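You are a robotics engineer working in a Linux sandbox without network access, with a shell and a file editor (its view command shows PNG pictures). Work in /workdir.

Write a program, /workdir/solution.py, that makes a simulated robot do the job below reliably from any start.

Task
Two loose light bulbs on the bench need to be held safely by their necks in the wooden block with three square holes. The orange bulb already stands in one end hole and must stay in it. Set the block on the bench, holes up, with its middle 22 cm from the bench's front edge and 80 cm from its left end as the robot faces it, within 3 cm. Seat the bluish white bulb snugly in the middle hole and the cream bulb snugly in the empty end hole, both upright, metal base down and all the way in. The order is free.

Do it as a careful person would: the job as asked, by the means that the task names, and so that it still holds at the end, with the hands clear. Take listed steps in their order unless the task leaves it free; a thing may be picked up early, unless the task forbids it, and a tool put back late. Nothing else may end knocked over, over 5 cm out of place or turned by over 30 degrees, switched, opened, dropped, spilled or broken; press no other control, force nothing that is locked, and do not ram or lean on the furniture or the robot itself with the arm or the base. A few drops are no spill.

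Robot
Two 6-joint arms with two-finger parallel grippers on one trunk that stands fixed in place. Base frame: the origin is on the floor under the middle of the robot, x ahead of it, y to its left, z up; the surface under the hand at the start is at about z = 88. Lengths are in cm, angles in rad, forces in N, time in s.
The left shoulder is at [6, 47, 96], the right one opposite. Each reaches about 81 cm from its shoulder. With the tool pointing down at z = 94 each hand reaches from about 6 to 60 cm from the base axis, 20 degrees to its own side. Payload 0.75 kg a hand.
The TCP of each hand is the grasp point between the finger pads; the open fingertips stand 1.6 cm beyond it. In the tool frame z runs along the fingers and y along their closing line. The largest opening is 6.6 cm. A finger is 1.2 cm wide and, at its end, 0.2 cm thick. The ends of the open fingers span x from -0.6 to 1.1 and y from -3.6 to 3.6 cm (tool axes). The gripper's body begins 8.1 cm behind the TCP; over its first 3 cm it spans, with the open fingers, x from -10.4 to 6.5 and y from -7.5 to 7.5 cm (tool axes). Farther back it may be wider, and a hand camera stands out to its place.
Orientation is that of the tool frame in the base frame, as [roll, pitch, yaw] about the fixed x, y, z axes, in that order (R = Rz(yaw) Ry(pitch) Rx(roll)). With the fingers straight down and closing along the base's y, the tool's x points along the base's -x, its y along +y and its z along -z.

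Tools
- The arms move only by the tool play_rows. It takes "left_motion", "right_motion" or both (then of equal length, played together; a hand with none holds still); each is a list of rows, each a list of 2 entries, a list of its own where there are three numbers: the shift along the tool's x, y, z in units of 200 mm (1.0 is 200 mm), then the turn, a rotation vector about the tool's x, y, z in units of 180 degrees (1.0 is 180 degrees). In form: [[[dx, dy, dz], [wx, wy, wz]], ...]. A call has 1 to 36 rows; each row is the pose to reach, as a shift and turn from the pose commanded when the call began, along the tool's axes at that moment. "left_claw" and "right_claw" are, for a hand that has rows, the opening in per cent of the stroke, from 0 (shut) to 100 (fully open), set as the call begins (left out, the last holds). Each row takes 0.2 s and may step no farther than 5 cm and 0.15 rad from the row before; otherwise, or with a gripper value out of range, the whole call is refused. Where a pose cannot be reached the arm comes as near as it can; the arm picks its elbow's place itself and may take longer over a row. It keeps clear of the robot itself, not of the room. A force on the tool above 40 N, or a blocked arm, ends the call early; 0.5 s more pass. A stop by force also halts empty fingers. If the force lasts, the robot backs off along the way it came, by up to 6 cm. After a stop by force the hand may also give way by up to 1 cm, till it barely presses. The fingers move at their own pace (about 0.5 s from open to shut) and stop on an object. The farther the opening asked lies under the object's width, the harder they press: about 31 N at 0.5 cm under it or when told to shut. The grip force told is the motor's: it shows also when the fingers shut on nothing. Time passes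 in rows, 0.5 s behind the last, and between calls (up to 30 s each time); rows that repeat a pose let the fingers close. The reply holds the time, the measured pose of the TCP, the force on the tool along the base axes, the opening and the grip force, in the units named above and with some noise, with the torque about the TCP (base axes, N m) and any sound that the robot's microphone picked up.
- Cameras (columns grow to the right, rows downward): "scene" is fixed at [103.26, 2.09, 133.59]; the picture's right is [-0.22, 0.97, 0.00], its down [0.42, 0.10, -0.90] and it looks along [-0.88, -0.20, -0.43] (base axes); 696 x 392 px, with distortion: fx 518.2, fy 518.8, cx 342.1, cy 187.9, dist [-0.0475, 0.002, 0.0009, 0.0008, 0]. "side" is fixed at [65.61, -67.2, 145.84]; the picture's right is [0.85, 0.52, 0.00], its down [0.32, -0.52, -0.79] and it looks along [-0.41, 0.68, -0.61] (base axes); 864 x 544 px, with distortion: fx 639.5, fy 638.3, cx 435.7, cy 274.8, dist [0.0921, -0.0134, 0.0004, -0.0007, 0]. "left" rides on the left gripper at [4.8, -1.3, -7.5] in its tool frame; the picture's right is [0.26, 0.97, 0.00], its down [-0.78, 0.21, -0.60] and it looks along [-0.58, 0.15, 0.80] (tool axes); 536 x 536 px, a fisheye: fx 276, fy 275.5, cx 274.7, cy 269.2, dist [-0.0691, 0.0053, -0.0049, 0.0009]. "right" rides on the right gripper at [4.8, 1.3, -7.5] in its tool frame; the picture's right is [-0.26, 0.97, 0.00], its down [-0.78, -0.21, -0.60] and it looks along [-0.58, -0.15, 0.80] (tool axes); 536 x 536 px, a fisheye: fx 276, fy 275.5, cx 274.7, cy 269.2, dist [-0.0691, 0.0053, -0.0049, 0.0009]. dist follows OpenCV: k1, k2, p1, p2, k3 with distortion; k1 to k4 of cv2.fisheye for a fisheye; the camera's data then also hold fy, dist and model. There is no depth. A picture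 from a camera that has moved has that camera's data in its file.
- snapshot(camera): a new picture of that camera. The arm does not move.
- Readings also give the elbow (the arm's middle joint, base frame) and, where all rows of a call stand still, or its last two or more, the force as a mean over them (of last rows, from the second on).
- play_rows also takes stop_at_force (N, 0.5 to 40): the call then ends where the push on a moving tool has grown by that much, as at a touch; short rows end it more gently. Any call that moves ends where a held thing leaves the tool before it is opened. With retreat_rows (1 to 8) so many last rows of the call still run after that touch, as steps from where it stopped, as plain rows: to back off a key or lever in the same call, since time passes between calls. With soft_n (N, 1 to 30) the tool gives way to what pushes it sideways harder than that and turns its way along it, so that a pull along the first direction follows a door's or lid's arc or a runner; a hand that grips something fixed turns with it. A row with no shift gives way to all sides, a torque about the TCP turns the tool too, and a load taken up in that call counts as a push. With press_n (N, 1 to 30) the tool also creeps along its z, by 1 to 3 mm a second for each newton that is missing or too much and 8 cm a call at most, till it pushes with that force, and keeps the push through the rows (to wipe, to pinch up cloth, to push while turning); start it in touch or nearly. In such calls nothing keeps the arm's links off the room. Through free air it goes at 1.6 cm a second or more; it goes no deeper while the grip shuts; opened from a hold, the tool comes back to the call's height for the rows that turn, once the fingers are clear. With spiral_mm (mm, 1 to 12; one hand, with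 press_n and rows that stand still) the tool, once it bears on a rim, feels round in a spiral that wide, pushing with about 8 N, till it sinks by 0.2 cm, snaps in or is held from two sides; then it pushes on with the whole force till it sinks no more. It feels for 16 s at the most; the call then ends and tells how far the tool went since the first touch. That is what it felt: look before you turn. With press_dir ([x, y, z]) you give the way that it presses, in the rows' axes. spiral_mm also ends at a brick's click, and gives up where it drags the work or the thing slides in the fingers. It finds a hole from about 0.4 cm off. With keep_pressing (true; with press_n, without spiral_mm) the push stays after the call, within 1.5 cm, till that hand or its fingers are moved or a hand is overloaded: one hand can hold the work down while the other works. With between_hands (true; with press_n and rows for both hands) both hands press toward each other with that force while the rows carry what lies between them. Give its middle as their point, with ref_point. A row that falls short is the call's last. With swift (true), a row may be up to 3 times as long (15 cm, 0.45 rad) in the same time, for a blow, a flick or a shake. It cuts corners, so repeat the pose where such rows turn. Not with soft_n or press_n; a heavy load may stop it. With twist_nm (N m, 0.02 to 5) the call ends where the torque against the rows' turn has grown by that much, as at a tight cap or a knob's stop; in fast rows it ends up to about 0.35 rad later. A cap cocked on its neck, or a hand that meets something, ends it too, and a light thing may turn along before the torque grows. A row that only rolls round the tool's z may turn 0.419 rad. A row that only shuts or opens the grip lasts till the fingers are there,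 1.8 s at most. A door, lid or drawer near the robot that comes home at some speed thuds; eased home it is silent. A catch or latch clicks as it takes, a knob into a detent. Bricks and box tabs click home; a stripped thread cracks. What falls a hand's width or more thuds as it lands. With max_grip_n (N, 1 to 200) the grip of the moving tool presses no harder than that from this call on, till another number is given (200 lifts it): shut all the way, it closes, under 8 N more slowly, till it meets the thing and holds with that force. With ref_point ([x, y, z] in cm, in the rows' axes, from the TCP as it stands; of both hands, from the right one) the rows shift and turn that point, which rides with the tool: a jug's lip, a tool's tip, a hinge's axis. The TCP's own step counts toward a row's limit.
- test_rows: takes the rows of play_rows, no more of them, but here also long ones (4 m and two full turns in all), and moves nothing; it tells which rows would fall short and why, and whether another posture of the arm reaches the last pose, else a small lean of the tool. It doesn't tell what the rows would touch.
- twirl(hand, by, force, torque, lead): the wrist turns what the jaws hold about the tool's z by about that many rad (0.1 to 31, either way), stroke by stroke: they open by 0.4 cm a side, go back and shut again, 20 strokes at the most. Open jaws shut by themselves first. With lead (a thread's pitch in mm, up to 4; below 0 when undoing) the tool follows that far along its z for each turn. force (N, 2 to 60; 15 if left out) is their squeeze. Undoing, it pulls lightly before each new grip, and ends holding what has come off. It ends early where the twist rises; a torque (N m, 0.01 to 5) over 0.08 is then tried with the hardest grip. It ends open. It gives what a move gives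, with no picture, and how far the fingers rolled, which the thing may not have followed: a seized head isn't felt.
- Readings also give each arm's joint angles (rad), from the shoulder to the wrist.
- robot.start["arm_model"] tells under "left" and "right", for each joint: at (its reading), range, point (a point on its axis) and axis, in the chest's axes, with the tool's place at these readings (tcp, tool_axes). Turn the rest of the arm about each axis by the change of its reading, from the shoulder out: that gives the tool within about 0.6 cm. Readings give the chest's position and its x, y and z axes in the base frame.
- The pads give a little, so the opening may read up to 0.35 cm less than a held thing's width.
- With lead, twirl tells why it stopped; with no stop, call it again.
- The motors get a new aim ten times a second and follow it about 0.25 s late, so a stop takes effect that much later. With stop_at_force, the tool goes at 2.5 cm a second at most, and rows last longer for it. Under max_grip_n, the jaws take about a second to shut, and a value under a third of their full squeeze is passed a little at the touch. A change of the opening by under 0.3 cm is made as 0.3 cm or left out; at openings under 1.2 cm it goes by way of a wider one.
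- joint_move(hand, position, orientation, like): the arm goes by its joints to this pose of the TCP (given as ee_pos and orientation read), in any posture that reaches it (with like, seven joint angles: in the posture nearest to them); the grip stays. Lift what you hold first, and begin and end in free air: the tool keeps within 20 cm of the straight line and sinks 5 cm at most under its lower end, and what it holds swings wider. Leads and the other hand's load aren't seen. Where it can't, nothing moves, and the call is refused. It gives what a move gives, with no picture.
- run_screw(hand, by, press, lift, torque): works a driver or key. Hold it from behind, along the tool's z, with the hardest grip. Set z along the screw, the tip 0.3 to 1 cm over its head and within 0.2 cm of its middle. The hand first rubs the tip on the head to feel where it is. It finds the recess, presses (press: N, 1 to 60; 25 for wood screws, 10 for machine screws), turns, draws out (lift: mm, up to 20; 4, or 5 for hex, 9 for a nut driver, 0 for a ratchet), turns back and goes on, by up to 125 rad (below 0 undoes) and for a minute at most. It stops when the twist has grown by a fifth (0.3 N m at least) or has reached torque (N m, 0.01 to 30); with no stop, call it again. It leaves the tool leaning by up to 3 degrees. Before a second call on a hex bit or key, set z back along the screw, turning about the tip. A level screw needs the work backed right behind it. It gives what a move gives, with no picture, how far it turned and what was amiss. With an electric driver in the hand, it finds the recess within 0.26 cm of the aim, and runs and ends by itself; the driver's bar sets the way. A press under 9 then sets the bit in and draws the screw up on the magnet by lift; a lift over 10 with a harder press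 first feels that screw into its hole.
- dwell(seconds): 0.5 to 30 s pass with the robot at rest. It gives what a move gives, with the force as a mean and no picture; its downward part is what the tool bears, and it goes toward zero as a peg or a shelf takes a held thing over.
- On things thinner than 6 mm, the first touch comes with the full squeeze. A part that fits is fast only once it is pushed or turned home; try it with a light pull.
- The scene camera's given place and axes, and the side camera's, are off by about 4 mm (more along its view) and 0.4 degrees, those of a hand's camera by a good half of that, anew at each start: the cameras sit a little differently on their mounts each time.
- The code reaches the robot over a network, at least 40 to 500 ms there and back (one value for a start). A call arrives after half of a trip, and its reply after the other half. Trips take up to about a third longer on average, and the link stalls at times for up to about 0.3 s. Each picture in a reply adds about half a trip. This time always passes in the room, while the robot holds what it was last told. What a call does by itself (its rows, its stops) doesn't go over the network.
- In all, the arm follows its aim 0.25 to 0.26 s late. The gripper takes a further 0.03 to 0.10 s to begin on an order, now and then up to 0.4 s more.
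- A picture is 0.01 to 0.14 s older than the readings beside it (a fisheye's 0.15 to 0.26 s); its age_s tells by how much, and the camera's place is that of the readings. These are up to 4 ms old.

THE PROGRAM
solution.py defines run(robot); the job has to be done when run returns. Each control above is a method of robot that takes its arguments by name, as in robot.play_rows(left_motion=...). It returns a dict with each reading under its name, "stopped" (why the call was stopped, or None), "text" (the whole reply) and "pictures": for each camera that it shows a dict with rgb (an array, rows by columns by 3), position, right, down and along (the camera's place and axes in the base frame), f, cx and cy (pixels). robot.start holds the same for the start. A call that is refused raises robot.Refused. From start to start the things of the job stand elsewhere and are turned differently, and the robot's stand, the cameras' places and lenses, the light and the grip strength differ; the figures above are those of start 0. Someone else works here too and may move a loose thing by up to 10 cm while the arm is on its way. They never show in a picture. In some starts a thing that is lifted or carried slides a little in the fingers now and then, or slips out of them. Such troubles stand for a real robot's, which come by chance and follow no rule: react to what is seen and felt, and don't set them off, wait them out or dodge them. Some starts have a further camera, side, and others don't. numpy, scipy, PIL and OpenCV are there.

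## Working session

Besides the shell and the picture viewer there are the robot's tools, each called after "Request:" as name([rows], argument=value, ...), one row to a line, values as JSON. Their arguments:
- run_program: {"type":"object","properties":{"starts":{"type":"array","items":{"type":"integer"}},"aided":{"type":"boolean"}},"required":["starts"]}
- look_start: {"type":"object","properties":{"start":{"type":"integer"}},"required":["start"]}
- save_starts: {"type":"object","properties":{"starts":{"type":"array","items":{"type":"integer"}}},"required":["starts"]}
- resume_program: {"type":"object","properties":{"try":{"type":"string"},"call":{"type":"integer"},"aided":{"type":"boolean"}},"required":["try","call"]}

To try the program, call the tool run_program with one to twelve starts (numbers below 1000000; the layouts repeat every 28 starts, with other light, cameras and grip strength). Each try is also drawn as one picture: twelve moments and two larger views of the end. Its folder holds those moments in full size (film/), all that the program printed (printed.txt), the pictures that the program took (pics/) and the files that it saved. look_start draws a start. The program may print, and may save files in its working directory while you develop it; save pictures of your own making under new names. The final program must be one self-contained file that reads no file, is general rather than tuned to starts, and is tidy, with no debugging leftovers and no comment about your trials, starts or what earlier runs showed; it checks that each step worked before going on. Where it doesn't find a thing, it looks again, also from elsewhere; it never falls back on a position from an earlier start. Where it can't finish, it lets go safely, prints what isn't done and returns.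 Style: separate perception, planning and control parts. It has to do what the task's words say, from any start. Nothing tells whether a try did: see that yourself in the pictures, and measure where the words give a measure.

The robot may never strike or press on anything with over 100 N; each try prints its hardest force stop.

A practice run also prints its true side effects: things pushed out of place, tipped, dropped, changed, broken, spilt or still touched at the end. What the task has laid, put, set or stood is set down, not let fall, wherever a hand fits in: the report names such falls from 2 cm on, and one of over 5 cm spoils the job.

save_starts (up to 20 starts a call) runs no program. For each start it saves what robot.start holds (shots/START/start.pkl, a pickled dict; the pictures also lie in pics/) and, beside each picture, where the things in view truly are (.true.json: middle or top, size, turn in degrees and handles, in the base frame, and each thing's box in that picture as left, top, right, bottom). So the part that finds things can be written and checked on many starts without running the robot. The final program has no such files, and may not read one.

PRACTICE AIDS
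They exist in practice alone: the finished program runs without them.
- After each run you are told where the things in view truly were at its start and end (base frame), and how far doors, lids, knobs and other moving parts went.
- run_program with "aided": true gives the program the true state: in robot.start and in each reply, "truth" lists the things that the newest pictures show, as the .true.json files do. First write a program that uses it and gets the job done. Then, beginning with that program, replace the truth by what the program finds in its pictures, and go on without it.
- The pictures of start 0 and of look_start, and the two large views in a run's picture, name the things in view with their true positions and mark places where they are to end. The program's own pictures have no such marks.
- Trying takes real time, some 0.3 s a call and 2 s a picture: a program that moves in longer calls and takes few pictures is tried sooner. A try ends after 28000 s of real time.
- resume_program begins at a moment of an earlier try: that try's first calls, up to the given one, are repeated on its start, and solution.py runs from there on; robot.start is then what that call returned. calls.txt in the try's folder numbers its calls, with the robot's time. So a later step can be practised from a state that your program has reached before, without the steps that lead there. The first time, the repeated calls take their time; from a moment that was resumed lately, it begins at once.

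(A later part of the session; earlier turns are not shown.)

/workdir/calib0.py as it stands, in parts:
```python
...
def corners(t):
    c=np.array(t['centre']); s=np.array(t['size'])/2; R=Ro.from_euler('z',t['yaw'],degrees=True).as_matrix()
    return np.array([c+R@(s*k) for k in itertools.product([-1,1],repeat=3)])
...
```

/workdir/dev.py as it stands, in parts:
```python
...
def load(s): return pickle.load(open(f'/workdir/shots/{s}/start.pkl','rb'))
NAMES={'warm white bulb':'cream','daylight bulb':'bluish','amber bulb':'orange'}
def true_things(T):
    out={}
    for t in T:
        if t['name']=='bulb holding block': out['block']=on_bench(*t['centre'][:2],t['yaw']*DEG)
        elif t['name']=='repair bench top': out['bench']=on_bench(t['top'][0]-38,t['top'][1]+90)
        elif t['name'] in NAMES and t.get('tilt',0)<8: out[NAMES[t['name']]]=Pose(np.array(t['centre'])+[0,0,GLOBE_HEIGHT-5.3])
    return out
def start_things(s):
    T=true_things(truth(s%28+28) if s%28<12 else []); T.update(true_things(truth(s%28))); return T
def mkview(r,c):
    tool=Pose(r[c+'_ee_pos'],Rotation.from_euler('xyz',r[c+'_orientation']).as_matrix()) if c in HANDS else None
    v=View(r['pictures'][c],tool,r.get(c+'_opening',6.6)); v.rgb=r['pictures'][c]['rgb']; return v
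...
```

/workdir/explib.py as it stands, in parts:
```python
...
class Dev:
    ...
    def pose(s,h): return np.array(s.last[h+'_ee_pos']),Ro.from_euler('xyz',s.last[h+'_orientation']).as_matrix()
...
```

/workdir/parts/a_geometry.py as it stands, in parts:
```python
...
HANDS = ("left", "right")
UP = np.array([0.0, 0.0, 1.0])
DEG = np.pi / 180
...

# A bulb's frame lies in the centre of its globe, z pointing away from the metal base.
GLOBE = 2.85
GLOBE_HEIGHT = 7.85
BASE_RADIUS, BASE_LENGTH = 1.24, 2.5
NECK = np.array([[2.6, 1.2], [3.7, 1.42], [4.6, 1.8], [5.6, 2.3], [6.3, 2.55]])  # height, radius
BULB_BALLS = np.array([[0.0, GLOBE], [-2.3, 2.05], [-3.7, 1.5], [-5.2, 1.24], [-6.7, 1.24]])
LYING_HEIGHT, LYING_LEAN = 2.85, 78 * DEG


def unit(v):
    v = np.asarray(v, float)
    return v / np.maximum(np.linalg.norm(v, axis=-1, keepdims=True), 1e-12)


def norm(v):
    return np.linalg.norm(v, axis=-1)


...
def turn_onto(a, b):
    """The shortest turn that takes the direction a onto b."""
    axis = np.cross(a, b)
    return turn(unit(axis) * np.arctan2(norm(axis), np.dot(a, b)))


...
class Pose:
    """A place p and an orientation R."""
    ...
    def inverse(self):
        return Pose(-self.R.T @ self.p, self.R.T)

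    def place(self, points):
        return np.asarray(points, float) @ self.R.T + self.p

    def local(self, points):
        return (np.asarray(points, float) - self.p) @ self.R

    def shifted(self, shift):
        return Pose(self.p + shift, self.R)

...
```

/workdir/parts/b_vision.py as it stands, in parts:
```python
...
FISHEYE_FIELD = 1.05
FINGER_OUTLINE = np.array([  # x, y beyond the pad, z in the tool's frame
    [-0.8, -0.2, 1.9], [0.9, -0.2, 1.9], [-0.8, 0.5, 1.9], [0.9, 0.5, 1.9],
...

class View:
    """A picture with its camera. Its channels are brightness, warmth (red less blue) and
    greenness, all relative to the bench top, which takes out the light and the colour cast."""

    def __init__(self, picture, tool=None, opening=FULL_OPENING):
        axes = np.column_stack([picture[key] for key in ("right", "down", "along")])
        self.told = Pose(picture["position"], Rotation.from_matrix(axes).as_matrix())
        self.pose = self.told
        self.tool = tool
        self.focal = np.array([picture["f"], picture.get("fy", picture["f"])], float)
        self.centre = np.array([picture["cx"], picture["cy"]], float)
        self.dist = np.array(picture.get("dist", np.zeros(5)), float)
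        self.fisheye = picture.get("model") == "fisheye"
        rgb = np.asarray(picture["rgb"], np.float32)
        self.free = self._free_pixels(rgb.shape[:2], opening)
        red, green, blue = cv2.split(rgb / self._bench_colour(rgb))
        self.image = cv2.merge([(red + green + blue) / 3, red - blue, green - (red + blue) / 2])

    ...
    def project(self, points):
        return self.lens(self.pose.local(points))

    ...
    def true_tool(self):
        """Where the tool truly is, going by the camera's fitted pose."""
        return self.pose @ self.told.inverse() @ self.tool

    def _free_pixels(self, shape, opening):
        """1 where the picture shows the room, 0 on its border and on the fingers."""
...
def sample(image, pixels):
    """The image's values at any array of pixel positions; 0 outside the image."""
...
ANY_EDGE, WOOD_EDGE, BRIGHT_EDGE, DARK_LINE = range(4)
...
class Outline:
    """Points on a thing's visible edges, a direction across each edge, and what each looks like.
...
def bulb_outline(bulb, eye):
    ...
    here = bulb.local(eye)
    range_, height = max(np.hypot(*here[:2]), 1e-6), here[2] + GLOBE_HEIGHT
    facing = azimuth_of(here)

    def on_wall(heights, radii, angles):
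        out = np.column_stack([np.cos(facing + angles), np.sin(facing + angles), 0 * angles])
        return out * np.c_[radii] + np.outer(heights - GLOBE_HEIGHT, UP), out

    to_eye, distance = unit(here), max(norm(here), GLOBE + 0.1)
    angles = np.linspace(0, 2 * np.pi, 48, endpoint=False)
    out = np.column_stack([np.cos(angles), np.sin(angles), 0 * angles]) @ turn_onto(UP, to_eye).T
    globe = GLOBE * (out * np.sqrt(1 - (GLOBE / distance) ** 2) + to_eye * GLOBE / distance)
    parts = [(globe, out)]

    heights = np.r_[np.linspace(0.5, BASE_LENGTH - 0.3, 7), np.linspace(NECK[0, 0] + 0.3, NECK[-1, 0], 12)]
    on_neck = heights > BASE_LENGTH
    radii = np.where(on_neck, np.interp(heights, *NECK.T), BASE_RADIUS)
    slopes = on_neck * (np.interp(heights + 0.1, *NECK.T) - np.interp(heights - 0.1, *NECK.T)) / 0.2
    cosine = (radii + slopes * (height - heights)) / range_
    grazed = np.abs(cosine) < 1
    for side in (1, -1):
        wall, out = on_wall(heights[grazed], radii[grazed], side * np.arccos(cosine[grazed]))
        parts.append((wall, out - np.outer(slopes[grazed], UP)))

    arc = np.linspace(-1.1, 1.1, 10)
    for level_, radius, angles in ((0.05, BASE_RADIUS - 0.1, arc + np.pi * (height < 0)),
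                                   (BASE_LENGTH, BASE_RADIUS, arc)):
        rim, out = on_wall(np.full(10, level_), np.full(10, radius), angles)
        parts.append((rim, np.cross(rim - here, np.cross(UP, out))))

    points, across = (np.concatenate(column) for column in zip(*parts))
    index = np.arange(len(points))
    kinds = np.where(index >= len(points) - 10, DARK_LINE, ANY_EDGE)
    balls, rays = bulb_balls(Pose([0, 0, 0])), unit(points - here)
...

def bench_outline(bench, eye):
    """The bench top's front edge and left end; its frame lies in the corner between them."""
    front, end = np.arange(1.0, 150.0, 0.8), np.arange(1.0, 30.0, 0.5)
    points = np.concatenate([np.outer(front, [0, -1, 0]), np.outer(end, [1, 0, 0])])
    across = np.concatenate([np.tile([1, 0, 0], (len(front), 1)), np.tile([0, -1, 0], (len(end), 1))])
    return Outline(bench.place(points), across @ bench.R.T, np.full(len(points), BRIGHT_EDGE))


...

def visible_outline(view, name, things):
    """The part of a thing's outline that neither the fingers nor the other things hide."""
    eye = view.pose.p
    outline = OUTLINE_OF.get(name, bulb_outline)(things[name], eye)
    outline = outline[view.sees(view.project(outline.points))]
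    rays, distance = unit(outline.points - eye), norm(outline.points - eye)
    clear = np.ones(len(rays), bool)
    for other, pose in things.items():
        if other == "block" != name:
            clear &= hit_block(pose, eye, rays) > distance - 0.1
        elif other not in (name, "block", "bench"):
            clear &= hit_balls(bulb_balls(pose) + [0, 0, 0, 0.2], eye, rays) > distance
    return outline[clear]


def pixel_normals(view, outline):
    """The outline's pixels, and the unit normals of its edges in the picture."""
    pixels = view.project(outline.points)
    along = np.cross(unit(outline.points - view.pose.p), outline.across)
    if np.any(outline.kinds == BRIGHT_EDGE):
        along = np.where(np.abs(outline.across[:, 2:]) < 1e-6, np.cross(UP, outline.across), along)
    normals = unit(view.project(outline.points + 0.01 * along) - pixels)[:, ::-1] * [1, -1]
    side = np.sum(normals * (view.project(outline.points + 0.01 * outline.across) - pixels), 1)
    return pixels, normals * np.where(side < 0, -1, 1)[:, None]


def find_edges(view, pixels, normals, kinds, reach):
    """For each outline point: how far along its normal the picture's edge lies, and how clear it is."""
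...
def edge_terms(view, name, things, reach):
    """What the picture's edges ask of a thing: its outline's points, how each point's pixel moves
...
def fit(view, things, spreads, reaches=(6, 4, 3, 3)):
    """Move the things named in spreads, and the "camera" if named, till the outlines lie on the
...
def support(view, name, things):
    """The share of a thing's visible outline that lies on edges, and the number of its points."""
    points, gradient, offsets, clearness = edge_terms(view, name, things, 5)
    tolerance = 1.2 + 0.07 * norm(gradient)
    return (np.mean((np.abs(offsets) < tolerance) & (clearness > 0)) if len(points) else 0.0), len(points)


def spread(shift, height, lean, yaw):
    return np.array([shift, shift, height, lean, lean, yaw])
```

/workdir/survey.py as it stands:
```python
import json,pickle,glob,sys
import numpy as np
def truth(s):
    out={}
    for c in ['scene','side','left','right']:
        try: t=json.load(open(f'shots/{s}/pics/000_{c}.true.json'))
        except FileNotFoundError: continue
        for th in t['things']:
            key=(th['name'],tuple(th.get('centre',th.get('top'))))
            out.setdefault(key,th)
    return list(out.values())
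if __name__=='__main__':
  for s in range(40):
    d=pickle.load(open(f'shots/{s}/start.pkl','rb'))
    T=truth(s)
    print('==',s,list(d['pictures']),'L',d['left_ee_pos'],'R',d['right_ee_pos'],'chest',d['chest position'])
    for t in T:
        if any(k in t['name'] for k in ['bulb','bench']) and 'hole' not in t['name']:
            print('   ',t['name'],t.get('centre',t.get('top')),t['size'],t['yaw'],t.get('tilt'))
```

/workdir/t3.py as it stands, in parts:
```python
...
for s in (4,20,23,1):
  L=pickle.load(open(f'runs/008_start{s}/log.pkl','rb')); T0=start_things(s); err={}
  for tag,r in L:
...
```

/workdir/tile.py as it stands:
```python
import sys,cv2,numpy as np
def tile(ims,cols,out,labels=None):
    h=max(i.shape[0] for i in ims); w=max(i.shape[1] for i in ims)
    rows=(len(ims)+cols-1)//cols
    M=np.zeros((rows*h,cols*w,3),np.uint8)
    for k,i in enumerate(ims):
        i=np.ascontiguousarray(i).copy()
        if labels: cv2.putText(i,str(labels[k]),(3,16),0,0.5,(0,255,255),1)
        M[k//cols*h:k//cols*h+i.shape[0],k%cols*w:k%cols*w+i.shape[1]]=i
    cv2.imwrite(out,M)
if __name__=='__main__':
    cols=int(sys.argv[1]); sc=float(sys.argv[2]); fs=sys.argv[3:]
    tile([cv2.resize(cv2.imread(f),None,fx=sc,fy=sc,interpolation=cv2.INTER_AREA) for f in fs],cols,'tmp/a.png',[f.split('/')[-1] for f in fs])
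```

View /workdir/tmp/a.png

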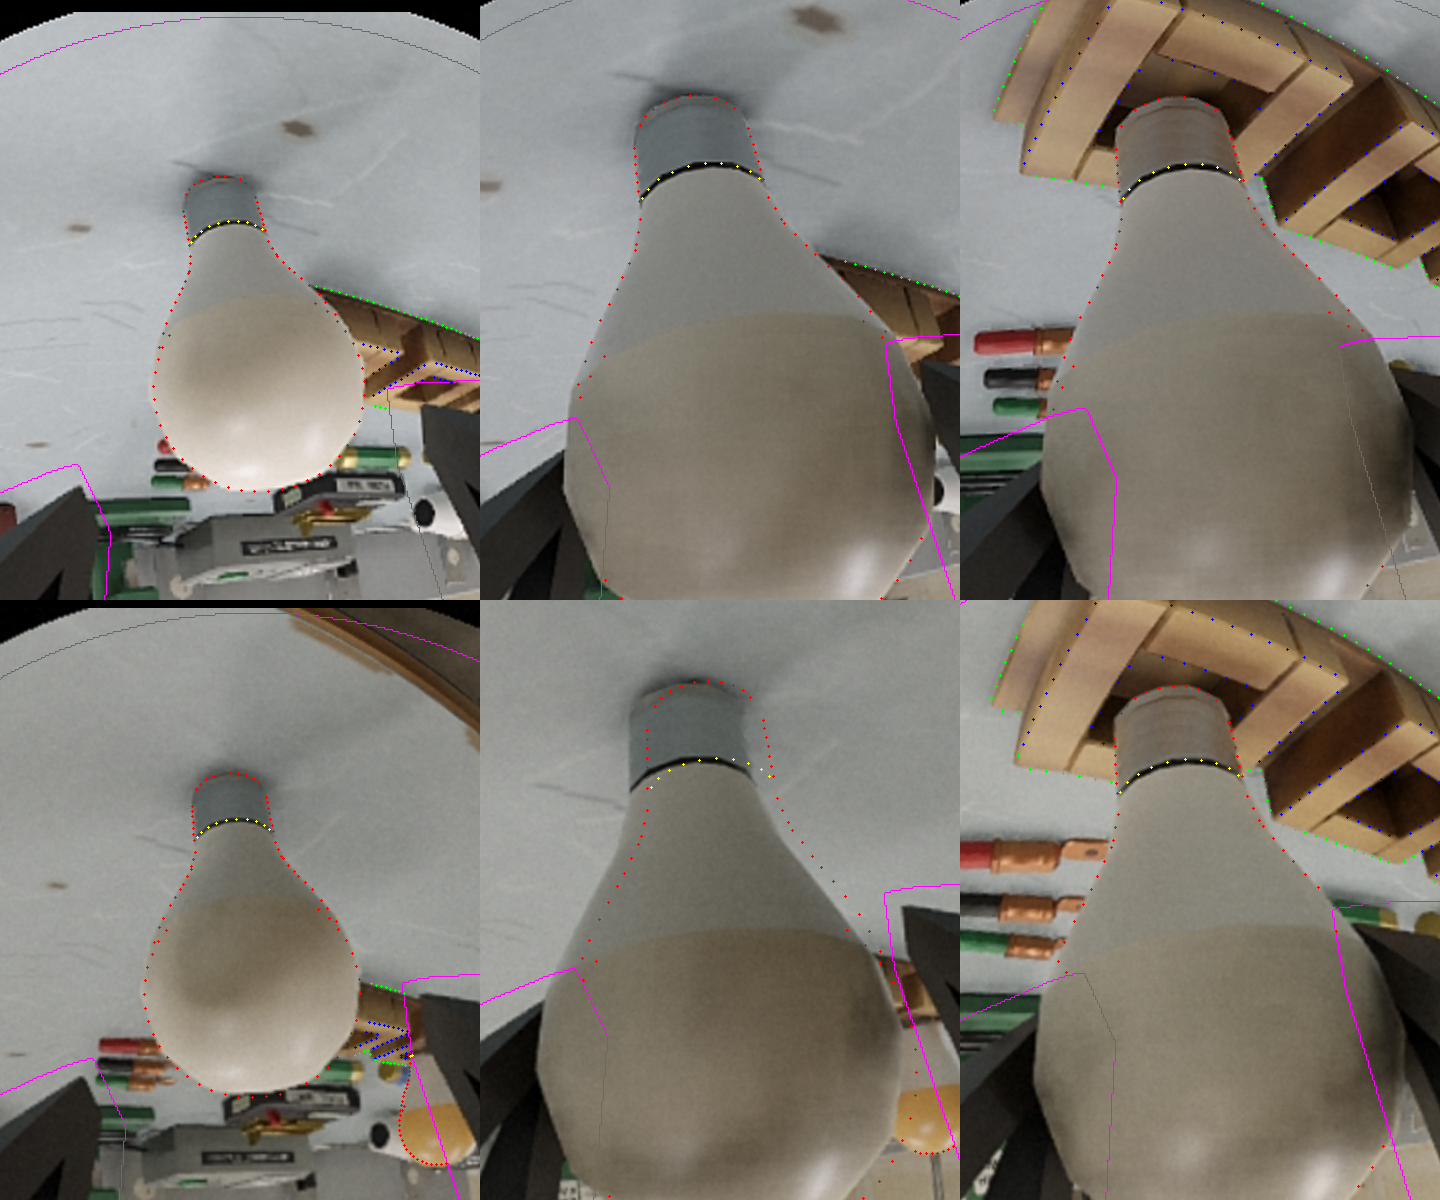

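```bash
cd /workdir && python3 - <<'E'
import re
s=open('parts/a_geometry.py').read()
old=s[s.index("# A bulb's frame lies"):s.index("LYING_HEIGHT")]
new='''# A bulb's frame lies in the centre of its globe, z pointing away from the metal base.
GLOBE, GLOBE_HEIGHT = 2.8, 7.7
BASE_RADIUS, BASE_LENGTH, FOOT_RADIUS = 1.24, 2.5, 1.14
PROFILE = np.array([  # height over the foot, radius
    [2.6, 1.2], [3.7, 1.42], [4.6, 1.8], [5.6, 2.3], [6.3, 2.6], [7.0, 2.77], [7.7, 2.82], [8.4, 2.75],
    [9.1, 2.48], [9.7, 2.05], [10.2, 1.45], [10.5, 0.75], [10.6, 0.0]])
BULB_BALLS = np.array([[0.0, GLOBE], [-2.2, 2.05], [-3.6, 1.5], [-5.1, 1.24], [-6.55, 1.24]])
'''
s=s.replace(old,new)
open('parts/a_geometry.py','w').write(s)
s=open('parts/b_vision.py').read()
old=s[s.index("    to_eye, distance = unit(here)"):s.index("    heights = np.r_[np.linspace(0.5")]
new='''    to_eye = unit(here)
    angles = np.linspace(0, 2 * np.pi, 48, endpoint=False)
    out = np.column_stack([np.cos(angles), np.sin(angles), 0 * angles]) @ turn_onto(UP, to_eye).T
    upper = PROFILE[PROFILE[:, 0] > 5]
    skin = on_wall(*np.repeat(upper, 60, 0).T, np.tile(np.linspace(-np.pi, np.pi, 60), len(upper)))[0]
    flat = (skin - here) / np.maximum((here - skin) @ to_eye, 0.1)[:, None]
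    nearness = np.exp(400 * (flat @ out.T - (flat @ out.T).max(0)) * norm(here) / 10)
    globe = nearness.T @ skin / nearness.sum(0)[:, None]
    on_globe = globe[:, 2] > -1.6
    globe = globe[on_globe]
    parts = [(globe, out[on_globe])]

'''
s=s.replace(old,new)
s=s.replace("np.linspace(NECK[0, 0] + 0.3, NECK[-1, 0], 12)","np.linspace(BASE_LENGTH + 0.4, 6.2, 12)").replace("*NECK.T","*PROFILE.T").replace("BASE_RADIUS - 0.1, arc","FOOT_RADIUS, arc")
open('parts/b_vision.py','w').write(s)
E
cat > t4.py <<'E'
from dev import *
import dev
views=[]
for s in (4,20,23,1):
  L=pickle.load(open(f'runs/008_start{s}/log.pkl','rb')); T0=start_things(s); err={}
  for tag,r in L:
    if not tag.startswith('snap') or 'scene' in tag or 'corner' in tag: continue
    c=tag.split()[1]; v=mkview(r,c); T={**T0,**true_things(r['truth'])}; T.pop('bench',0)
    if c in err: v.pose=v.told@err[c]
    sp={'camera':spread(1,1,3*DEG,3*DEG),**{n:spread(.05,.05,.001,.001) for n in T}}
    held={'right':'cream','left':'bluish'}[c]; ish=tag.split()[2] in('held','above','above2','in')
    if ish: sp[held]=spread(.3,.3,2*DEG,.001)
    F=fit(v,T,sp,(24,20,16,12,8,6,4,3,3) if c not in err else (10,8,6,4,3,3))
    err[c]=v.told.inverse()@v.pose
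    if tag.split()[2] in('near','held','above','above2','far'): views.append((v,F,held,'hand'))
for s in range(0,24):
    d=load(s); T=start_things(s); T.pop('bench')
    for c in ('scene','side'):
        v=mkview(d,c)
        F=fit(v,T,{'camera':spread(.5,.5,.5*DEG,.5*DEG),**{n:spread(.03,.01,.001,.001) for n in T}},(8,6,4,3))
        for n in ('cream','bluish'):
            if n in F: views.append((v,F,n,'fixed'))
H=np.array([0.05,1.5,2.5,2.9,3.7,4.6,5.6,6.3,7.0,7.7,8.4,9.1,9.7,10.2,10.6])
for kind in ('hand','fixed'):
  A=np.zeros((len(H)+2,)*2); b=np.zeros(len(H)+2); cnt=np.zeros(len(H)+2)
  for v,F,n,k in views:
    if k!=kind: continue
    F=fit(v,F,{n:spread(.5,.5,3*DEG,.001) if kind=='hand' else spread(.3,.2,.001,.001)},(6,4,3))
    o=visible_outline(v,n,F); P,G,off,cl=edge_terms(v,n,F,4)
    if len(P)<30 or support(v,n,F)[0]<0.6: continue
    loc=F[n].local(P); h=loc[:,2]+GLOBE_HEIGHT
    g=np.abs(np.sum(G*o.across,1))
    W=np.array([np.interp(h,H,e) for e in np.eye(len(H))]).T*g[:,None]
    ring=o.kinds==DARK_LINE; foot=h<0.1
    W[ring|foot]=0
    W=np.column_stack([W,ring*(G@F[n].z),foot*(G@F[n].z)])
    J=np.hstack([G,np.cross(P-F[n].p,G)]); w=cl/(1+(off/1.5)**2)
    pri=np.diag(1/(spread(.5,.5,3*DEG,.001) if kind=='hand' else spread(.3,.2,.001,.001))**2)
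    S=np.linalg.inv((J.T*w)@J+pri); X=(W.T*w)@J
    A+=(W.T*w)@W-X@S@X.T; b+=(W.T*w)@off-X@S@((J.T*w)@off); cnt+=((W!=0).T@w)
  x=np.linalg.solve(A+np.eye(len(b))/(.03 if kind=='hand' else .1)**2,b)
  print(kind,*[f'{h}:{a:+.3f}({c:.0f})' for h,a,c in zip(list(H)+['ring','foot'],x,cnt)])
E
python3 t4.py
```

```text
hand 0.05:-0.015(244) 1.5:-0.034(419) 2.5:-0.019(201) 2.9:+0.018(137) 3.7:+0.012(278) 4.6:+0.001(370) 5.6:-0.014(362) 6.3:+0.011(197) 7.0:+0.042(71) 7.7:+0.075(69) 8.4:+0.002(98) 9.1:+0.047(135) 9.7:-0.036(229) 10.2:+0.007(301) 10.6:-0.077(151) ring:+0.043(315) foot:+0.022(282)
fixed 0.05:-0.005(612) 1.5:-0.011(1034) 2.5:+0.003(482) 2.9:+0.042(372) 3.7:+0.043(701) 4.6:+0.016(864) 5.6:-0.013(895) 6.3:+0.032(628) 7.0:+0.099(421) 7.7:+0.154(465) 8.4:+0.090(574) 9.1:+0.189(633) 9.7:+0.139(644) 10.2:+0.200(464) 10.6:+0.121(145) ring:-0.103(653) foot:-0.182(508)
```

```bash
cd /workdir && cat > t5.py <<'E'
from dev import *
for s in (4,20,23,1):
  L=pickle.load(open(f'runs/008_start{s}/log.pkl','rb')); T0=start_things(s); err={}
  for tag,r in L:
    if not tag.startswith('snap') or 'scene' in tag or 'corner' in tag: continue
    c=tag.split()[1]; v=mkview(r,c); T={**T0,**true_things(r['truth'])}; T.pop('bench',0)
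    if c in err: v.pose=v.told@err[c]
    sp={'camera':spread(1,1,3*DEG,3*DEG),**{n:spread(.05,.05,.001,.001) for n in T}}
    held={'right':'cream','left':'bluish'}[c]; ish=tag.split()[2] in('held','above','above2','in')
    if ish: sp[held]=spread(.3,.3,2*DEG,.001)
    F=fit(v,T,sp,(24,20,16,12,8,6,4,3,3) if c not in err else (10,8,6,4,3,3))
    err[c]=v.told.inverse()@v.pose
    if tag.split()[2] in('above','above2','out'):
        F2=fit(v,{**F,'block':T['block']},{'camera':spread(1,1,3*DEG,3*DEG),'block':spread(.001,.001,.0001,.0001)},(6,4,3,3))
        F2=fit(v,F2,{held:spread(1,1,3*DEG,.001)},(12,8,6,4,3,3))
        tt=[t for t in r['truth'] if NAMES.get(t['name'])==held][0]
        mid=F2[held].p-F2[held].z*(GLOBE_HEIGHT-5.3)
        print(s,tag[5:].ljust(13),'ratio',round(norm(tt['centre']-v.pose.p)/norm(mid-v.pose.p),3),'mid err',(mid-tt['centre']).round(2),'lean',round(F2[held].lean/DEG,1),tt['tilt'],np.round(support(v,'block',F2),2),np.round(support(v,held,F2),2),(v.true_tool().inverse()@F2[held]).p.round(2))
E
python3 t5.py
```

```text
4 right above   ratio 1.03 mid err [-0.09 -0.14  0.34] lean 1.4 1 [  1. 232.] [ 0.97 75.  ] [ 0.11 -0.09 -0.13]
4 right above2  ratio 1.029 mid err [-0.07 -0.08  0.41] lean 1.3 1 [  0.99 241.  ] [ 0.97 75.  ] [ 0.12 -0.07 -0.15]
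4 right out     ratio 1.049 mid err [-0.47 -0.3   0.66] lean 1.2 0 [  1. 228.] [ 0.97 73.  ] [-0.84 -0.13  7.15]
4 left above    ratio 1.043 mid err [-0.18  0.22  0.36] lean 0.5 1 [  0.99 148.  ] [ 0.99 70.  ] [-0.48 -0.08 -0.4 ]
4 left above2   ratio 1.04 mid err [-0.16  0.15  0.44] lean 1.8 1 [  0.99 129.  ] [ 1. 70.] [-0.48 -0.09 -0.45]
4 left out      ratio 1.044 mid err [-0.27  0.4   0.68] lean 2.2 0 [  0.98 163.  ] [ 0.93 73.  ] [0.14 0.42 8.63]
20 right above   ratio 1.035 mid err [-0.12 -0.14  0.37] lean 0.8 0 [  0.99 222.  ] [ 0.99 76.  ] [ 0.35  0.26 -0.26]
20 right above2  ratio 1.03 mid err [-0.12 -0.11  0.29] lean 0.3 0 [  1. 221.] [ 1. 76.] [ 0.36  0.18 -0.23]
20 right out     ratio 1.047 mid err [-0.37 -0.34  0.65] lean 0.9 0 [  0.99 229.  ] [ 0.95 74.  ] [-0.84  0.12  6.87]
20 left above    ratio 1.038 mid err [-0.15  0.14  0.43] lean 2.1 2 [  1. 148.] [ 0.97 71.  ] [-0.59  0.02 -0.24]
20 left above2   ratio 1.034 mid err [-0.09  0.14  0.42] lean 2.9 2 [  1. 161.] [ 0.99 70.  ] [-0.63 -0.03 -0.26]
20 left out      ratio 1.04 mid err [-0.28  0.36  0.62] lean 1.4 0 [  1. 204.] [ 0.96 76.  ] [-0.84  0.18  8.56]
23 right above   ratio 1.025 mid err [-0.05 -0.1   0.31] lean 0.8 0 [  0.99 230.  ] [ 0.99 75.  ] [ 0.51  0.23 -0.5 ]
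23 right above2  ratio 1.031 mid err [-0.06 -0.13  0.39] lean 1.2 1 [  0.99 236.  ] [ 0.99 74.  ] [ 0.5   0.26 -0.43]
23 right out     ratio 1.051 mid err [-0.49 -0.28  0.64] lean 0.5 0 [  1. 225.] [ 0.97 73.  ] [-0.77  0.26  6.5 ]
23 left above    ratio 1.038 mid err [-0.11  0.16  0.41] lean 1.6 1 [  0.98 128.  ] [ 1. 74.] [0.03 0.03 0.  ]
23 left above2   ratio 1.033 mid err [-0.1   0.16  0.36] lean 1.1 1 [  1. 130.] [ 0.97 74.  ] [-0.02  0.01  0.01]
23 left out      ratio 1.046 mid err [-0.33  0.41  0.69] lean 2.2 0 [  0.99 167.  ] [ 0.95 74.  ] [0.47 0.03 8.86]
1 right above   ratio 1.032 mid err [-0.16 -0.1   0.31] lean 1.9 2 [  1. 240.] [ 1. 71.] [-0.18 -0.07 -0.5 ]
1 right above2  ratio 1.044 mid err [-0.2  -0.19  0.39] lean 1.6 2 [  0.99 240.  ] [ 0.99 71.  ] [-0.19 -0.05 -0.55]
1 right out     ratio 1.045 mid err [-0.38 -0.31  0.62] lean 1.1 0 [  0.98 201.  ] [ 0.99 73.  ] [-1.77 -0.25  6.45]
1 left above    ratio 1.045 mid err [-0.17  0.18  0.43] lean 1.0 1 [  0.98 116.  ] [ 0.97 75.  ] [ 0.37 -0.06 -0.18]
1 left above2   ratio 1.042 mid err [-0.22  0.15  0.36] lean 0.8 1 [  0.98 111.  ] [ 0.99 74.  ] [ 0.38 -0.09 -0.15]
1 left out      ratio 1.109 mid err [22.3 21.6  5.8] lean 0.0 44 [  0.99 191.  ] [0. 0.] [20.32 13.24 -7.25]
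```

```bash
cd /workdir && python3 - <<'E'
s=open('parts/a_geometry.py').read()
old=s[s.index("# A bulb's frame lies"):s.index("LYING_HEIGHT")]
new='''# A bulb's frame lies in the centre of its globe, z pointing away from the metal base.
GLOBE, GLOBE_HEIGHT = 2.95, 7.85
BASE_RADIUS, BASE_LENGTH, FOOT_RADIUS = 1.27, 2.55, 1.17
PROFILE = np.array([  # height over the foot, radius
    [2.6, 1.26], [3.75, 1.49], [4.7, 1.88], [5.75, 2.39], [6.45, 2.72], [7.2, 2.92], [7.9, 3.0],
    [8.65, 2.89], [9.4, 2.6], [10.0, 2.13], [10.5, 1.5], [10.8, 0.76], [10.9, 0.0]])
BULB_BALLS = np.array([[0.0, GLOBE], [-2.3, 2.15], [-3.7, 1.55], [-5.2, 1.27], [-6.65, 1.27]])
'''
s=s.replace(old,new)
open('parts/a_geometry.py','w').write(s)
s=open('parts/b_vision.py').read()
s=s.replace("((0.05, FOOT_RADIUS","((0.0, FOOT_RADIUS")
open('parts/b_vision.py','w').write(s)
E
python3 t4.py; python3 t5.py
```

```text
hand 0.05:-0.005(244) 1.5:-0.025(420) 2.5:-0.008(176) 2.9:-0.001(149) 3.7:-0.006(309) 4.6:-0.012(331) 5.6:-0.010(331) 6.3:-0.006(223) 7.0:+0.017(92) 7.7:+0.043(79) 8.4:-0.017(96) 9.1:+0.034(114) 9.7:-0.024(172) 10.2:+0.017(216) 10.6:-0.010(244) ring:+0.021(310) foot:+0.040(278)
fixed 0.05:-0.020(600) 1.5:-0.039(1022) 2.5:-0.013(423) 2.9:-0.013(381) 3.7:-0.017(757) 4.6:-0.051(764) 5.6:-0.068(786) 6.3:-0.061(639) 7.0:-0.017(464) 7.7:-0.012(609) 8.4:-0.052(722) 9.1:-0.006(830) 9.7:+0.011(974) 10.2:-0.013(845) 10.6:+0.060(452) ring:-0.017(735) foot:-0.086(625)
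4 right above   ratio 0.991 mid err [0.17 0.01 0.08] lean 1.5 1 [  0.99 233.  ] [ 0.99 74.  ] [-0.02 -0.14  0.16]
4 right above2  ratio 0.988 mid err [0.19 0.08 0.13] lean 1.6 1 [  0.99 240.  ] [ 0.97 74.  ] [-0.02 -0.13  0.17]
4 right out     ratio 1.007 mid err [-0.03  0.02  0.19] lean 2.2 0 [  1. 231.] [ 0.95 73.  ] [-1.04 -0.19  7.8 ]
4 left above    ratio 1.003 mid err [ 0.02 -0.01  0.1 ] lean 0.8 1 [  0.99 145.  ] [ 1. 70.] [-0.65 -0.03 -0.08]
4 left above2   ratio 0.999 mid err [ 0.03 -0.1   0.17] lean 2.0 1 [  0.99 126.  ] [ 0.97 70.  ] [-0.64 -0.07 -0.13]
4 left out      ratio 0.999 mid err [ 0.1  -0.05  0.08] lean 2.9 0 [  0.99 166.  ] [ 0.93 75.  ] [-0.03  0.5   9.38]
20 right above   ratio 0.988 mid err [0.15 0.06 0.07] lean 0.6 0 [  0.99 221.  ] [ 1. 75.] [0.21 0.23 0.12]
20 right above2  ratio 0.991 mid err [0.11 0.06 0.04] lean 0.7 0 [  1. 219.] [ 1. 75.] [0.21 0.15 0.06]
20 right out     ratio 1.004 mid err [ 0.06 -0.01  0.18] lean 2.0 0 [  0.99 231.  ] [ 0.97 74.  ] [-1.04  0.07  7.51]
20 left above    ratio 0.998 mid err [ 0.08 -0.07  0.17] lean 2.2 2 [  1. 146.] [ 0.99 70.  ] [-0.75  0.06  0.08]
20 left above2   ratio 0.993 mid err [ 0.15 -0.06  0.14] lean 3.3 2 [  1. 158.] [ 1. 70.] [-0.79  0.02  0.05]
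20 left out      ratio 0.998 mid err [ 0.12 -0.03  0.07] lean 2.2 0 [  1. 203.] [ 0.97 77.  ] [-1.04  0.23  9.26]
23 right above   ratio 0.985 mid err [0.2  0.04 0.05] lean 1.4 0 [  0.99 230.  ] [ 0.99 74.  ] [ 0.37  0.2  -0.19]
23 right above2  ratio 0.991 mid err [ 0.19 -0.01  0.11] lean 1.4 1 [  0.99 235.  ] [ 1. 73.] [ 0.39  0.21 -0.14]
23 right out     ratio 1.009 mid err [-0.05 -0.02  0.2 ] lean 1.6 0 [  1. 227.] [ 0.97 74.  ] [-0.97  0.21  7.13]
23 left above    ratio 0.996 mid err [ 0.11 -0.07  0.15] lean 2.3 1 [  0.98 126.  ] [ 0.99 74.  ] [-0.13  0.08  0.32]
23 left above2   ratio 0.991 mid err [ 0.12 -0.09  0.09] lean 1.6 1 [  1. 127.] [ 0.97 74.  ] [-0.17  0.05  0.35]
23 left out      ratio 1.003 mid err [0.04 0.   0.12] lean 2.8 0 [  0.99 169.  ] [ 0.96 74.  ] [0.32 0.09 9.59]
1 right above   ratio 0.975 mid err [-0.24  0.75 -0.11] lean 2.1 2 [  0.99 229.  ] [ 0.86 74.  ] [-0.36  0.67 -0.02]
1 right above2  ratio 0.998 mid err [ 0.08 -0.01  0.09] lean 1.8 2 [  1. 240.] [ 0.97 71.  ] [-0.33 -0.09 -0.2 ]
1 right out     ratio 1.005 mid err [ 0.03 -0.01  0.2 ] lean 1.4 0 [  0.98 202.  ] [ 0.99 74.  ] [-1.97 -0.3   7.03]
1 left above    ratio 0.999 mid err [ 0.04 -0.07  0.13] lean 1.3 1 [  0.98 115.  ] [ 0.97 73.  ] [ 0.23 -0.02  0.19]
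1 left above2   ratio 1.0 mid err [-0.02 -0.08  0.1 ] lean 0.9 1 [  0.99 109.  ] [ 0.96 73.  ] [ 0.24 -0.04  0.18]
1 left out      ratio 1.106 mid err [22.3 21.6  5.8] lean 0.0 44 [  0.99 188.  ] [0. 0.] [20.3  13.29 -7.22]
```

```bash
cd /workdir && python3 - <<'E'
s=open('parts/a_geometry.py').read()
old=s[s.index("BASE_RADIUS, BASE_LENGTH"):s.index("BULB_BALLS")]
new='''BASE_RADIUS, BASE_LENGTH, FOOT_RADIUS, FOOT_CHAMFER = 1.25, 2.66, 1.16, 0.12
PROFILE = np.array([  # height over the foot, radius
    [2.7, 1.25], [3.85, 1.48], [4.8, 1.86], [5.85, 2.37], [6.55, 2.7], [7.3, 2.92], [8.0, 3.02],
    [8.75, 2.87], [9.5, 2.61], [10.1, 2.11], [10.6, 1.5], [10.9, 0.76], [11.0, 0.0]])
'''
s=s.replace(old,new)
open('parts/a_geometry.py','w').write(s)
s=open('parts/b_vision.py').read()
s=s.replace("((0.0, FOOT_RADIUS","((FOOT_CHAMFER, FOOT_RADIUS")
open('parts/b_vision.py','w').write(s)
E
python3 t5.py | grep -v out; cat > t6.py <<'E'
from dev import *
ims=[]
for c in HANDS:
  for side in (-1,1):
    acc=0
    z,x=np.meshgrid(np.arange(-7,3,0.02),np.arange(-3,3,0.02),indexing='ij')
    for s in range(40):
        d=load(s); v=mkview(d,c)
        P=np.stack([x,np.full(x.shape,side*3.3),z],-1)
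        acc=acc+np.clip(sample(v.image,v.project(v.tool.place(P)))[...,0],0,1)
    im=cv2.cvtColor((np.clip(acc/40,0,1)**.6*255).astype(np.uint8),cv2.COLOR_GRAY2BGR)
    for k in range(-3,3): im[:,(k+3)*50]=(0,0,255) if k==0 else (0,120,0)
    for k in range(-7,3): im[(k+7)*50,:]=(0,0,255) if k==0 else (0,120,0)
    ims.append(im)
for c in HANDS:
    d=load(4); ims.append(cv2.resize(d['pictures'][c]['rgb'][:,:,::-1],(500,500))[:,:300])
tile(ims[:4],4,'tmp/a.png')
for s in range(6):
    d=load(s)
    for c in HANDS:
        v=mkview(d,c); r=v.tool.inverse()@v.told; print(s,c,r.p.round(2),r.R[:,2].round(3),d[c+'_opening'])
E
python3 t6.py
```

```text
4 right above   ratio 0.991 mid err [ 0.12 -0.02 -0.01] lean 1.4 1 [  1. 231.] [ 0.99 74.  ] [ 0.08 -0.13  0.19]
4 right above2  ratio 0.987 mid err [0.16 0.05 0.03] lean 1.5 1 [  0.99 236.  ] [ 0.97 74.  ] [ 0.09 -0.12  0.2 ]
4 left above    ratio 1.002 mid err [-0.01  0.02  0.  ] lean 0.8 1 [  0.99 146.  ] [ 0.99 71.  ] [-0.55 -0.04 -0.04]
4 left above2   ratio 0.998 mid err [ 0.01 -0.07  0.07] lean 2.1 1 [  0.99 125.  ] [ 0.97 71.  ] [-0.54 -0.07 -0.09]
20 right above   ratio 0.989 mid err [ 0.11  0.03 -0.02] lean 0.6 0 [  0.99 221.  ] [ 0.97 76.  ] [0.31 0.24 0.13]
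20 right above2  ratio 0.99 mid err [ 0.07  0.03 -0.06] lean 0.6 0 [  1. 217.] [ 0.99 74.  ] [0.32 0.16 0.09]
20 left above    ratio 0.998 mid err [ 0.05 -0.05  0.07] lean 2.2 2 [  1. 146.] [ 0.99 71.  ] [-0.64  0.06  0.11]
20 left above2   ratio 0.992 mid err [ 0.11 -0.04  0.05] lean 3.4 2 [  1. 158.] [ 1. 70.] [-0.7   0.01  0.09]
23 right above   ratio 0.994 mid err [ 0.09 -0.01  0.03] lean 1.2 0 [  0.99 229.  ] [ 0.97 73.  ] [ 0.46  0.23 -0.27]
23 right above2  ratio 0.991 mid err [ 0.14 -0.03  0.03] lean 1.3 1 [  0.99 235.  ] [ 1. 73.] [ 0.49  0.22 -0.12]
23 left above    ratio 0.994 mid err [ 0.09 -0.04  0.05] lean 2.4 1 [  0.98 124.  ] [ 1. 74.] [-0.04  0.08  0.37]
23 left above2   ratio 0.991 mid err [ 0.1  -0.05 -0.  ] lean 1.6 1 [  1. 125.] [ 0.99 74.  ] [-0.07  0.05  0.37]
1 right above   ratio 1.01 mid err [-0.37  0.47  0.12] lean 1.1 2 [  0.99 228.  ] [ 0.86 70.  ] [-0.29  0.44 -0.39]
1 right above2  ratio 1.0 mid err [ 0.04 -0.04  0.01] lean 1.8 2 [  1. 237.] [ 1. 70.] [-0.24 -0.07 -0.18]
1 left above    ratio 1.003 mid err [ 0.   -0.02  0.08] lean 1.3 1 [  0.98 114.  ] [ 0.99 74.  ] [ 0.32 -0.02  0.18]
1 left above2   ratio 0.999 mid err [-0.04 -0.06  0.  ] lean 1.0 1 [  0.99 107.  ] [ 0.97 74.  ] [ 0.34 -0.05  0.22]
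0 left [ 4.78 -1.18 -7.54] [-0.577  0.151  0.803] 6.6
0 right [ 4.8   1.24 -7.48] [-0.576 -0.154  0.803] 6.6
1 left [ 4.72 -1.33 -7.53] [-0.576  0.155  0.802] 6.6
1 right [ 4.76  1.27 -7.5 ] [-0.576 -0.152  0.803] 6.6
2 left [ 4.82 -1.17 -7.54] [-0.576  0.151  0.803] 6.6
2 right [ 4.79  1.25 -7.49] [-0.576 -0.153  0.803] 6.6
3 left [ 4.7  -1.31 -7.55] [-0.577  0.152  0.803] 6.6
3 right [ 4.76  1.29 -7.51] [-0.576 -0.153  0.803] 6.6
4 left [ 4.84 -1.28 -7.53] [-0.578  0.154  0.801] 6.61
4 right [ 4.75  1.25 -7.45] [-0.578 -0.152  0.802] 6.61
5 left [ 4.8  -1.2  -7.54] [-0.578  0.152  0.802] 6.61
5 right [ 4.8   1.25 -7.53] [-0.578 -0.154  0.801] 6.61
```

View /workdir/tmp/a.png

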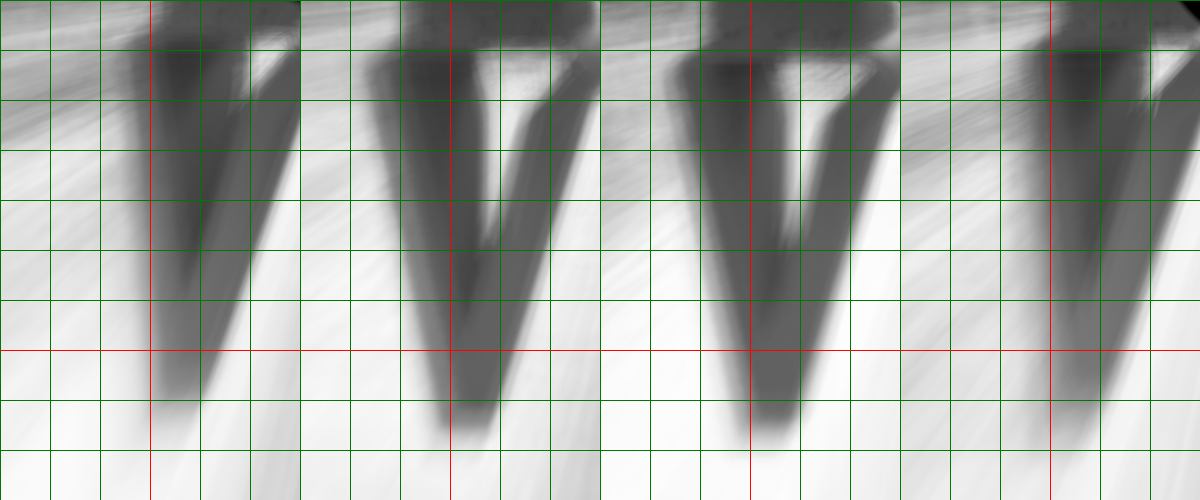

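```bash
cd /workdir && cat > t7.py <<'E'
from dev import *
# templates: (x,z) inner-root, inner-tip, outer-tip, outer-root ; near finger then far finger
Y=3.48
T=np.array([[[-0.7,-3],[-0.31,1.86],[0.7,1.86],[2.35,-3]],[[-1.35,-3],[-0.4,1.86],[0.7,1.86],[2.3,-3]]])
def outline(T,hand):
    pts=[];acr=[];idx=[]
    for f,side in enumerate((1,-1) if hand=='right' else (-1,1)):
        C=np.insert(T[f],1,side*Y,1)
        for k,n in enumerate((12,6,12)):
            t=np.linspace(0,1,n+2)[1:-1]
            pts.append(C[k]+np.outer(t,C[k+1]-C[k])); d=unit(C[k+1]-C[k]); acr.append(np.tile([-d[2],0,d[0]],(n,1))); idx+= [(f,k,a) for a in t]
    return np.concatenate(pts),np.concatenate(acr),idx
V=[]
for s in range(40):
    d=load(s)
    for c in HANDS:
        v=mkview(d,c); v.free=v._free_pixels(v.free.shape,6.6)*0+1; V.append((c,v))
S=np.zeros((len(V),3))
for it,reach in enumerate((16,12,8,5,4,3,3,3)):
    A=np.eye(16)*1.0; b=np.zeros(16); sup=[]
    for i,(c,v) in enumerate(V):
        p,a,idx=outline(T,c); P=v.tool.place(p+S[i]); a=a@v.tool.R.T
        px=v.project(P); along=np.cross(a,v.tool.R[:,1]); n=unit(v.project(P+.01*along)-px)[:,::-1]*[1,-1]; n*=np.sign(np.sum(n*(v.project(P+.01*a)-px),1))[:,None]
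        off,cl=find_edges(v,px,n,np.full(len(P),BRIGHT_EDGE),reach)
        G=np.sum((v.project(P[:,None]+.01*v.tool.R.T)-px[:,None])*n[:,None],2)/.01
        st=np.zeros(3)
        for tol in (reach,reach/2,reach/3):
            w=cl/(1+((off-G@st)/tol)**2); st=np.linalg.solve((G.T*w)@G+np.eye(3)*25,(G.T*w)@off-25*S[i])
        S[i]+=st; off=off-G@st; sup.append(np.mean((np.abs(off)<1.2)&(cl>0)))
        W=np.zeros((len(P),2,4,2))
        for j,(f,k,t) in enumerate(idx): W[j,f,k]=(1-t)*G[j,[0,2]]; W[j,f,k+1]=t*G[j,[0,2]]
        W[:,:,[0,3],1]=0; W=W.reshape(len(P),-1); A+=(W.T*w)@W; b+=(W.T*w)@(off+G@S.mean(0,where=np.array([[k==c] for k,_ in V])))
    T=T+np.linalg.solve(A,b).reshape(2,4,2)
    print(reach,np.round(np.percentile(sup,[0,10,50]),2),S[::2].mean(0).round(2),S[1::2].mean(0).round(2),S.std(0).round(2))
print(T.round(2).tolist())
for s in (4,20,23,1): print(s,S[2*s].round(2),S[2*s+1].round(2))
E
python3 t7.py
```

```text
16 [0.45 0.6  0.67] [-0.03  0.    0.2 ] [-0.03 -0.04  0.29] [0.17 0.12 0.24]
12 [0.48 0.93 0.98] [-0.02 -0.01  0.08] [-0.02 -0.03  0.17] [0.17 0.13 0.25]
8 [0.52 0.92 0.98] [ 0.   -0.02 -0.1 ] [ 0.   -0.01 -0.01] [0.17 0.13 0.25]
5 [0.75 0.93 0.98] [ 0.01 -0.03 -0.13] [ 0.01 -0.01 -0.04] [0.17 0.13 0.25]
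4 [0.87 0.93 0.98] [ 0.   -0.02 -0.06] [ 0.   -0.02  0.03] [0.17 0.13 0.25]
3 [0.88 0.95 0.98] [-0.   -0.01 -0.01] [-0.   -0.02  0.08] [0.17 0.13 0.25]
3 [0.87 0.93 1.  ] [-0.   -0.01 -0.02] [-0.   -0.02  0.07] [0.17 0.13 0.25]
3 [0.87 0.93 1.  ] [-0.   -0.02 -0.05] [-0.   -0.02  0.04] [0.17 0.13 0.25]
[[[-0.94, -3.0], [-0.46, 2.25], [0.67, 2.2], [2.46, -3.0]], [[-1.42, -3.0], [-0.36, 2.04], [0.7, 2.04], [2.25, -3.0]]]
4 [ 0.2   0.11 -0.33] [-0.11 -0.1   0.15]
20 [-0.19 -0.02  0.19] [-0.23  0.23  0.02]
23 [-0.13  0.1   0.34] [ 0.09  0.17 -0.35]
1 [-0.15 -0.08  0.09] [-0.12 -0.05  0.11]
```

```bash
cd /workdir && python3 - <<'E'
s=open('parts/b_vision.py').read()
# camera mount, finger edges, bench outlines
old=s[s.index("FINGER_OUTLINE = np.array"):s.index("class View:")]
new='''FINGER_HULL = np.array([  # x, y beyond the pad, z in the tool's frame
    [-0.6, -0.1, 2.0], [0.9, -0.1, 2.0], [-0.6, 0.5, 2.0], [0.9, 0.5, 2.0],
    [-2.4, 0.1, -5.5], [3.2, 0.1, -5.5], [-2.4, 2.9, -4.5], [3.2, 2.9, -4.5]])
FINGER_SILHOUETTES = np.array([  # of the open finger nearer to the camera, and of the other
    [[-0.94, 3.48, -3.0], [-0.46, 3.48, 2.25], [0.67, 3.48, 2.2], [2.46, 3.48, -3.0]],
    [[-1.42, -3.48, -3.0], [-0.36, -3.48, 2.04], [0.7, -3.48, 2.04], [2.25, -3.48, -3.0]]])


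'''
s=s.replace(old,new).replace("FINGER_OUTLINE","FINGER_HULL")
s=s.replace('''    def __init__(self, picture, tool=None, opening=FULL_OPENING):
        axes = np.column_stack([picture[key] for key in ("right", "down", "along")])
        self.told = Pose(picture["position"], Rotation.from_matrix(axes).as_matrix())
''','''    def __init__(self, picture, tool=None, opening=FULL_OPENING, mount_error=np.zeros(3)):
        axes = np.column_stack([picture[key] for key in ("right", "down", "along")])
        self.told = Pose(picture["position"], Rotation.from_matrix(axes).as_matrix())
        if tool is not None:
            self.told = self.told.shifted(tool.R @ mount_error)
''')
old=s[s.index("def bench_outline"):s.index("def visible_outline")]
new='''def polygon_outline(frame, corners, normal, counts):
    """Edges from corner to corner in a plane, brighter on the left as seen against its normal."""
    sides = list(zip(corners, corners[1:], counts))
    points = np.concatenate([np.linspace(a, b, count + 2)[1:-1] for a, b, count in sides])
    across = np.concatenate([np.tile(unit(np.cross(normal, b - a)), (count, 1)) for a, b, count in sides])
    return Outline(frame.place(points), across @ frame.R.T, np.full(len(points), BRIGHT_EDGE))


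def front_outline(front, _eye):
    """A stretch of the bench top's front edge; the frame's x points onto the bench."""
    return polygon_outline(front, np.array([[0, 35, 0], [0, -35, 0]]), UP, [90])


def corner_outline(corner, _eye):
    """The bench top's left end and front edge, near the corner between them."""
    return polygon_outline(corner, np.array([[22, 0, 0], [0, 0, 0], [0, -22, 0]]), UP, [45, 45])


def fingers_outline(tool, eye):
    """The dark, open fingers as the camera on their hand sees them."""
    side = [1, np.sign(tool.local(eye)[1]), 1]
    near, far = (polygon_outline(tool, corners * side, [0, -1, 0], [12, 6, 12]) for corners in FINGER_SILHOUETTES)
    return Outline(np.r_[near.points, far.points], np.r_[near.across, far.across], np.r_[near.kinds, far.kinds])


OUTLINE_OF = {"block": block_outline, "front": front_outline, "corner": corner_outline,
              "fingers": fingers_outline, **dict.fromkeys(HOLE_OF, bulb_outline)}


'''
s=s.replace(old,new)
s=s.replace("OUTLINE_OF.get(name, bulb_outline)(things[name], eye)","OUTLINE_OF[name](things[name], eye)")
s=s.replace('''elif other not in (name, "block", "bench"):''','''elif other in HOLE_OF and other != name:''')
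old=s[s.index("    along = np.cross(unit(outline.points - view.pose.p)"):s.index("    normals = unit(view.project")]
s=s.replace(old,"    along = outline.along\n")
open('parts/b_vision.py','w').write(s)
E
grep -n "Outline(" parts/b_vision.py
```

```text
127:        return Outline(self.points[chosen], self.across[chosen], self.kinds[chosen])
163:    return Outline(points, across * sign[:, None], np.where(silhouette, WOOD_EDGE, BRIGHT_EDGE))[visible]
211:    return Outline(bulb.place(points), unit(across) @ bulb.R.T, kinds)[~hidden]
219:    return Outline(frame.place(points), across @ frame.R.T, np.full(len(points), BRIGHT_EDGE))
236:    return Outline(np.r_[near.points, far.points], np.r_[near.across, far.across], np.r_[near.kinds, far.kinds])
```

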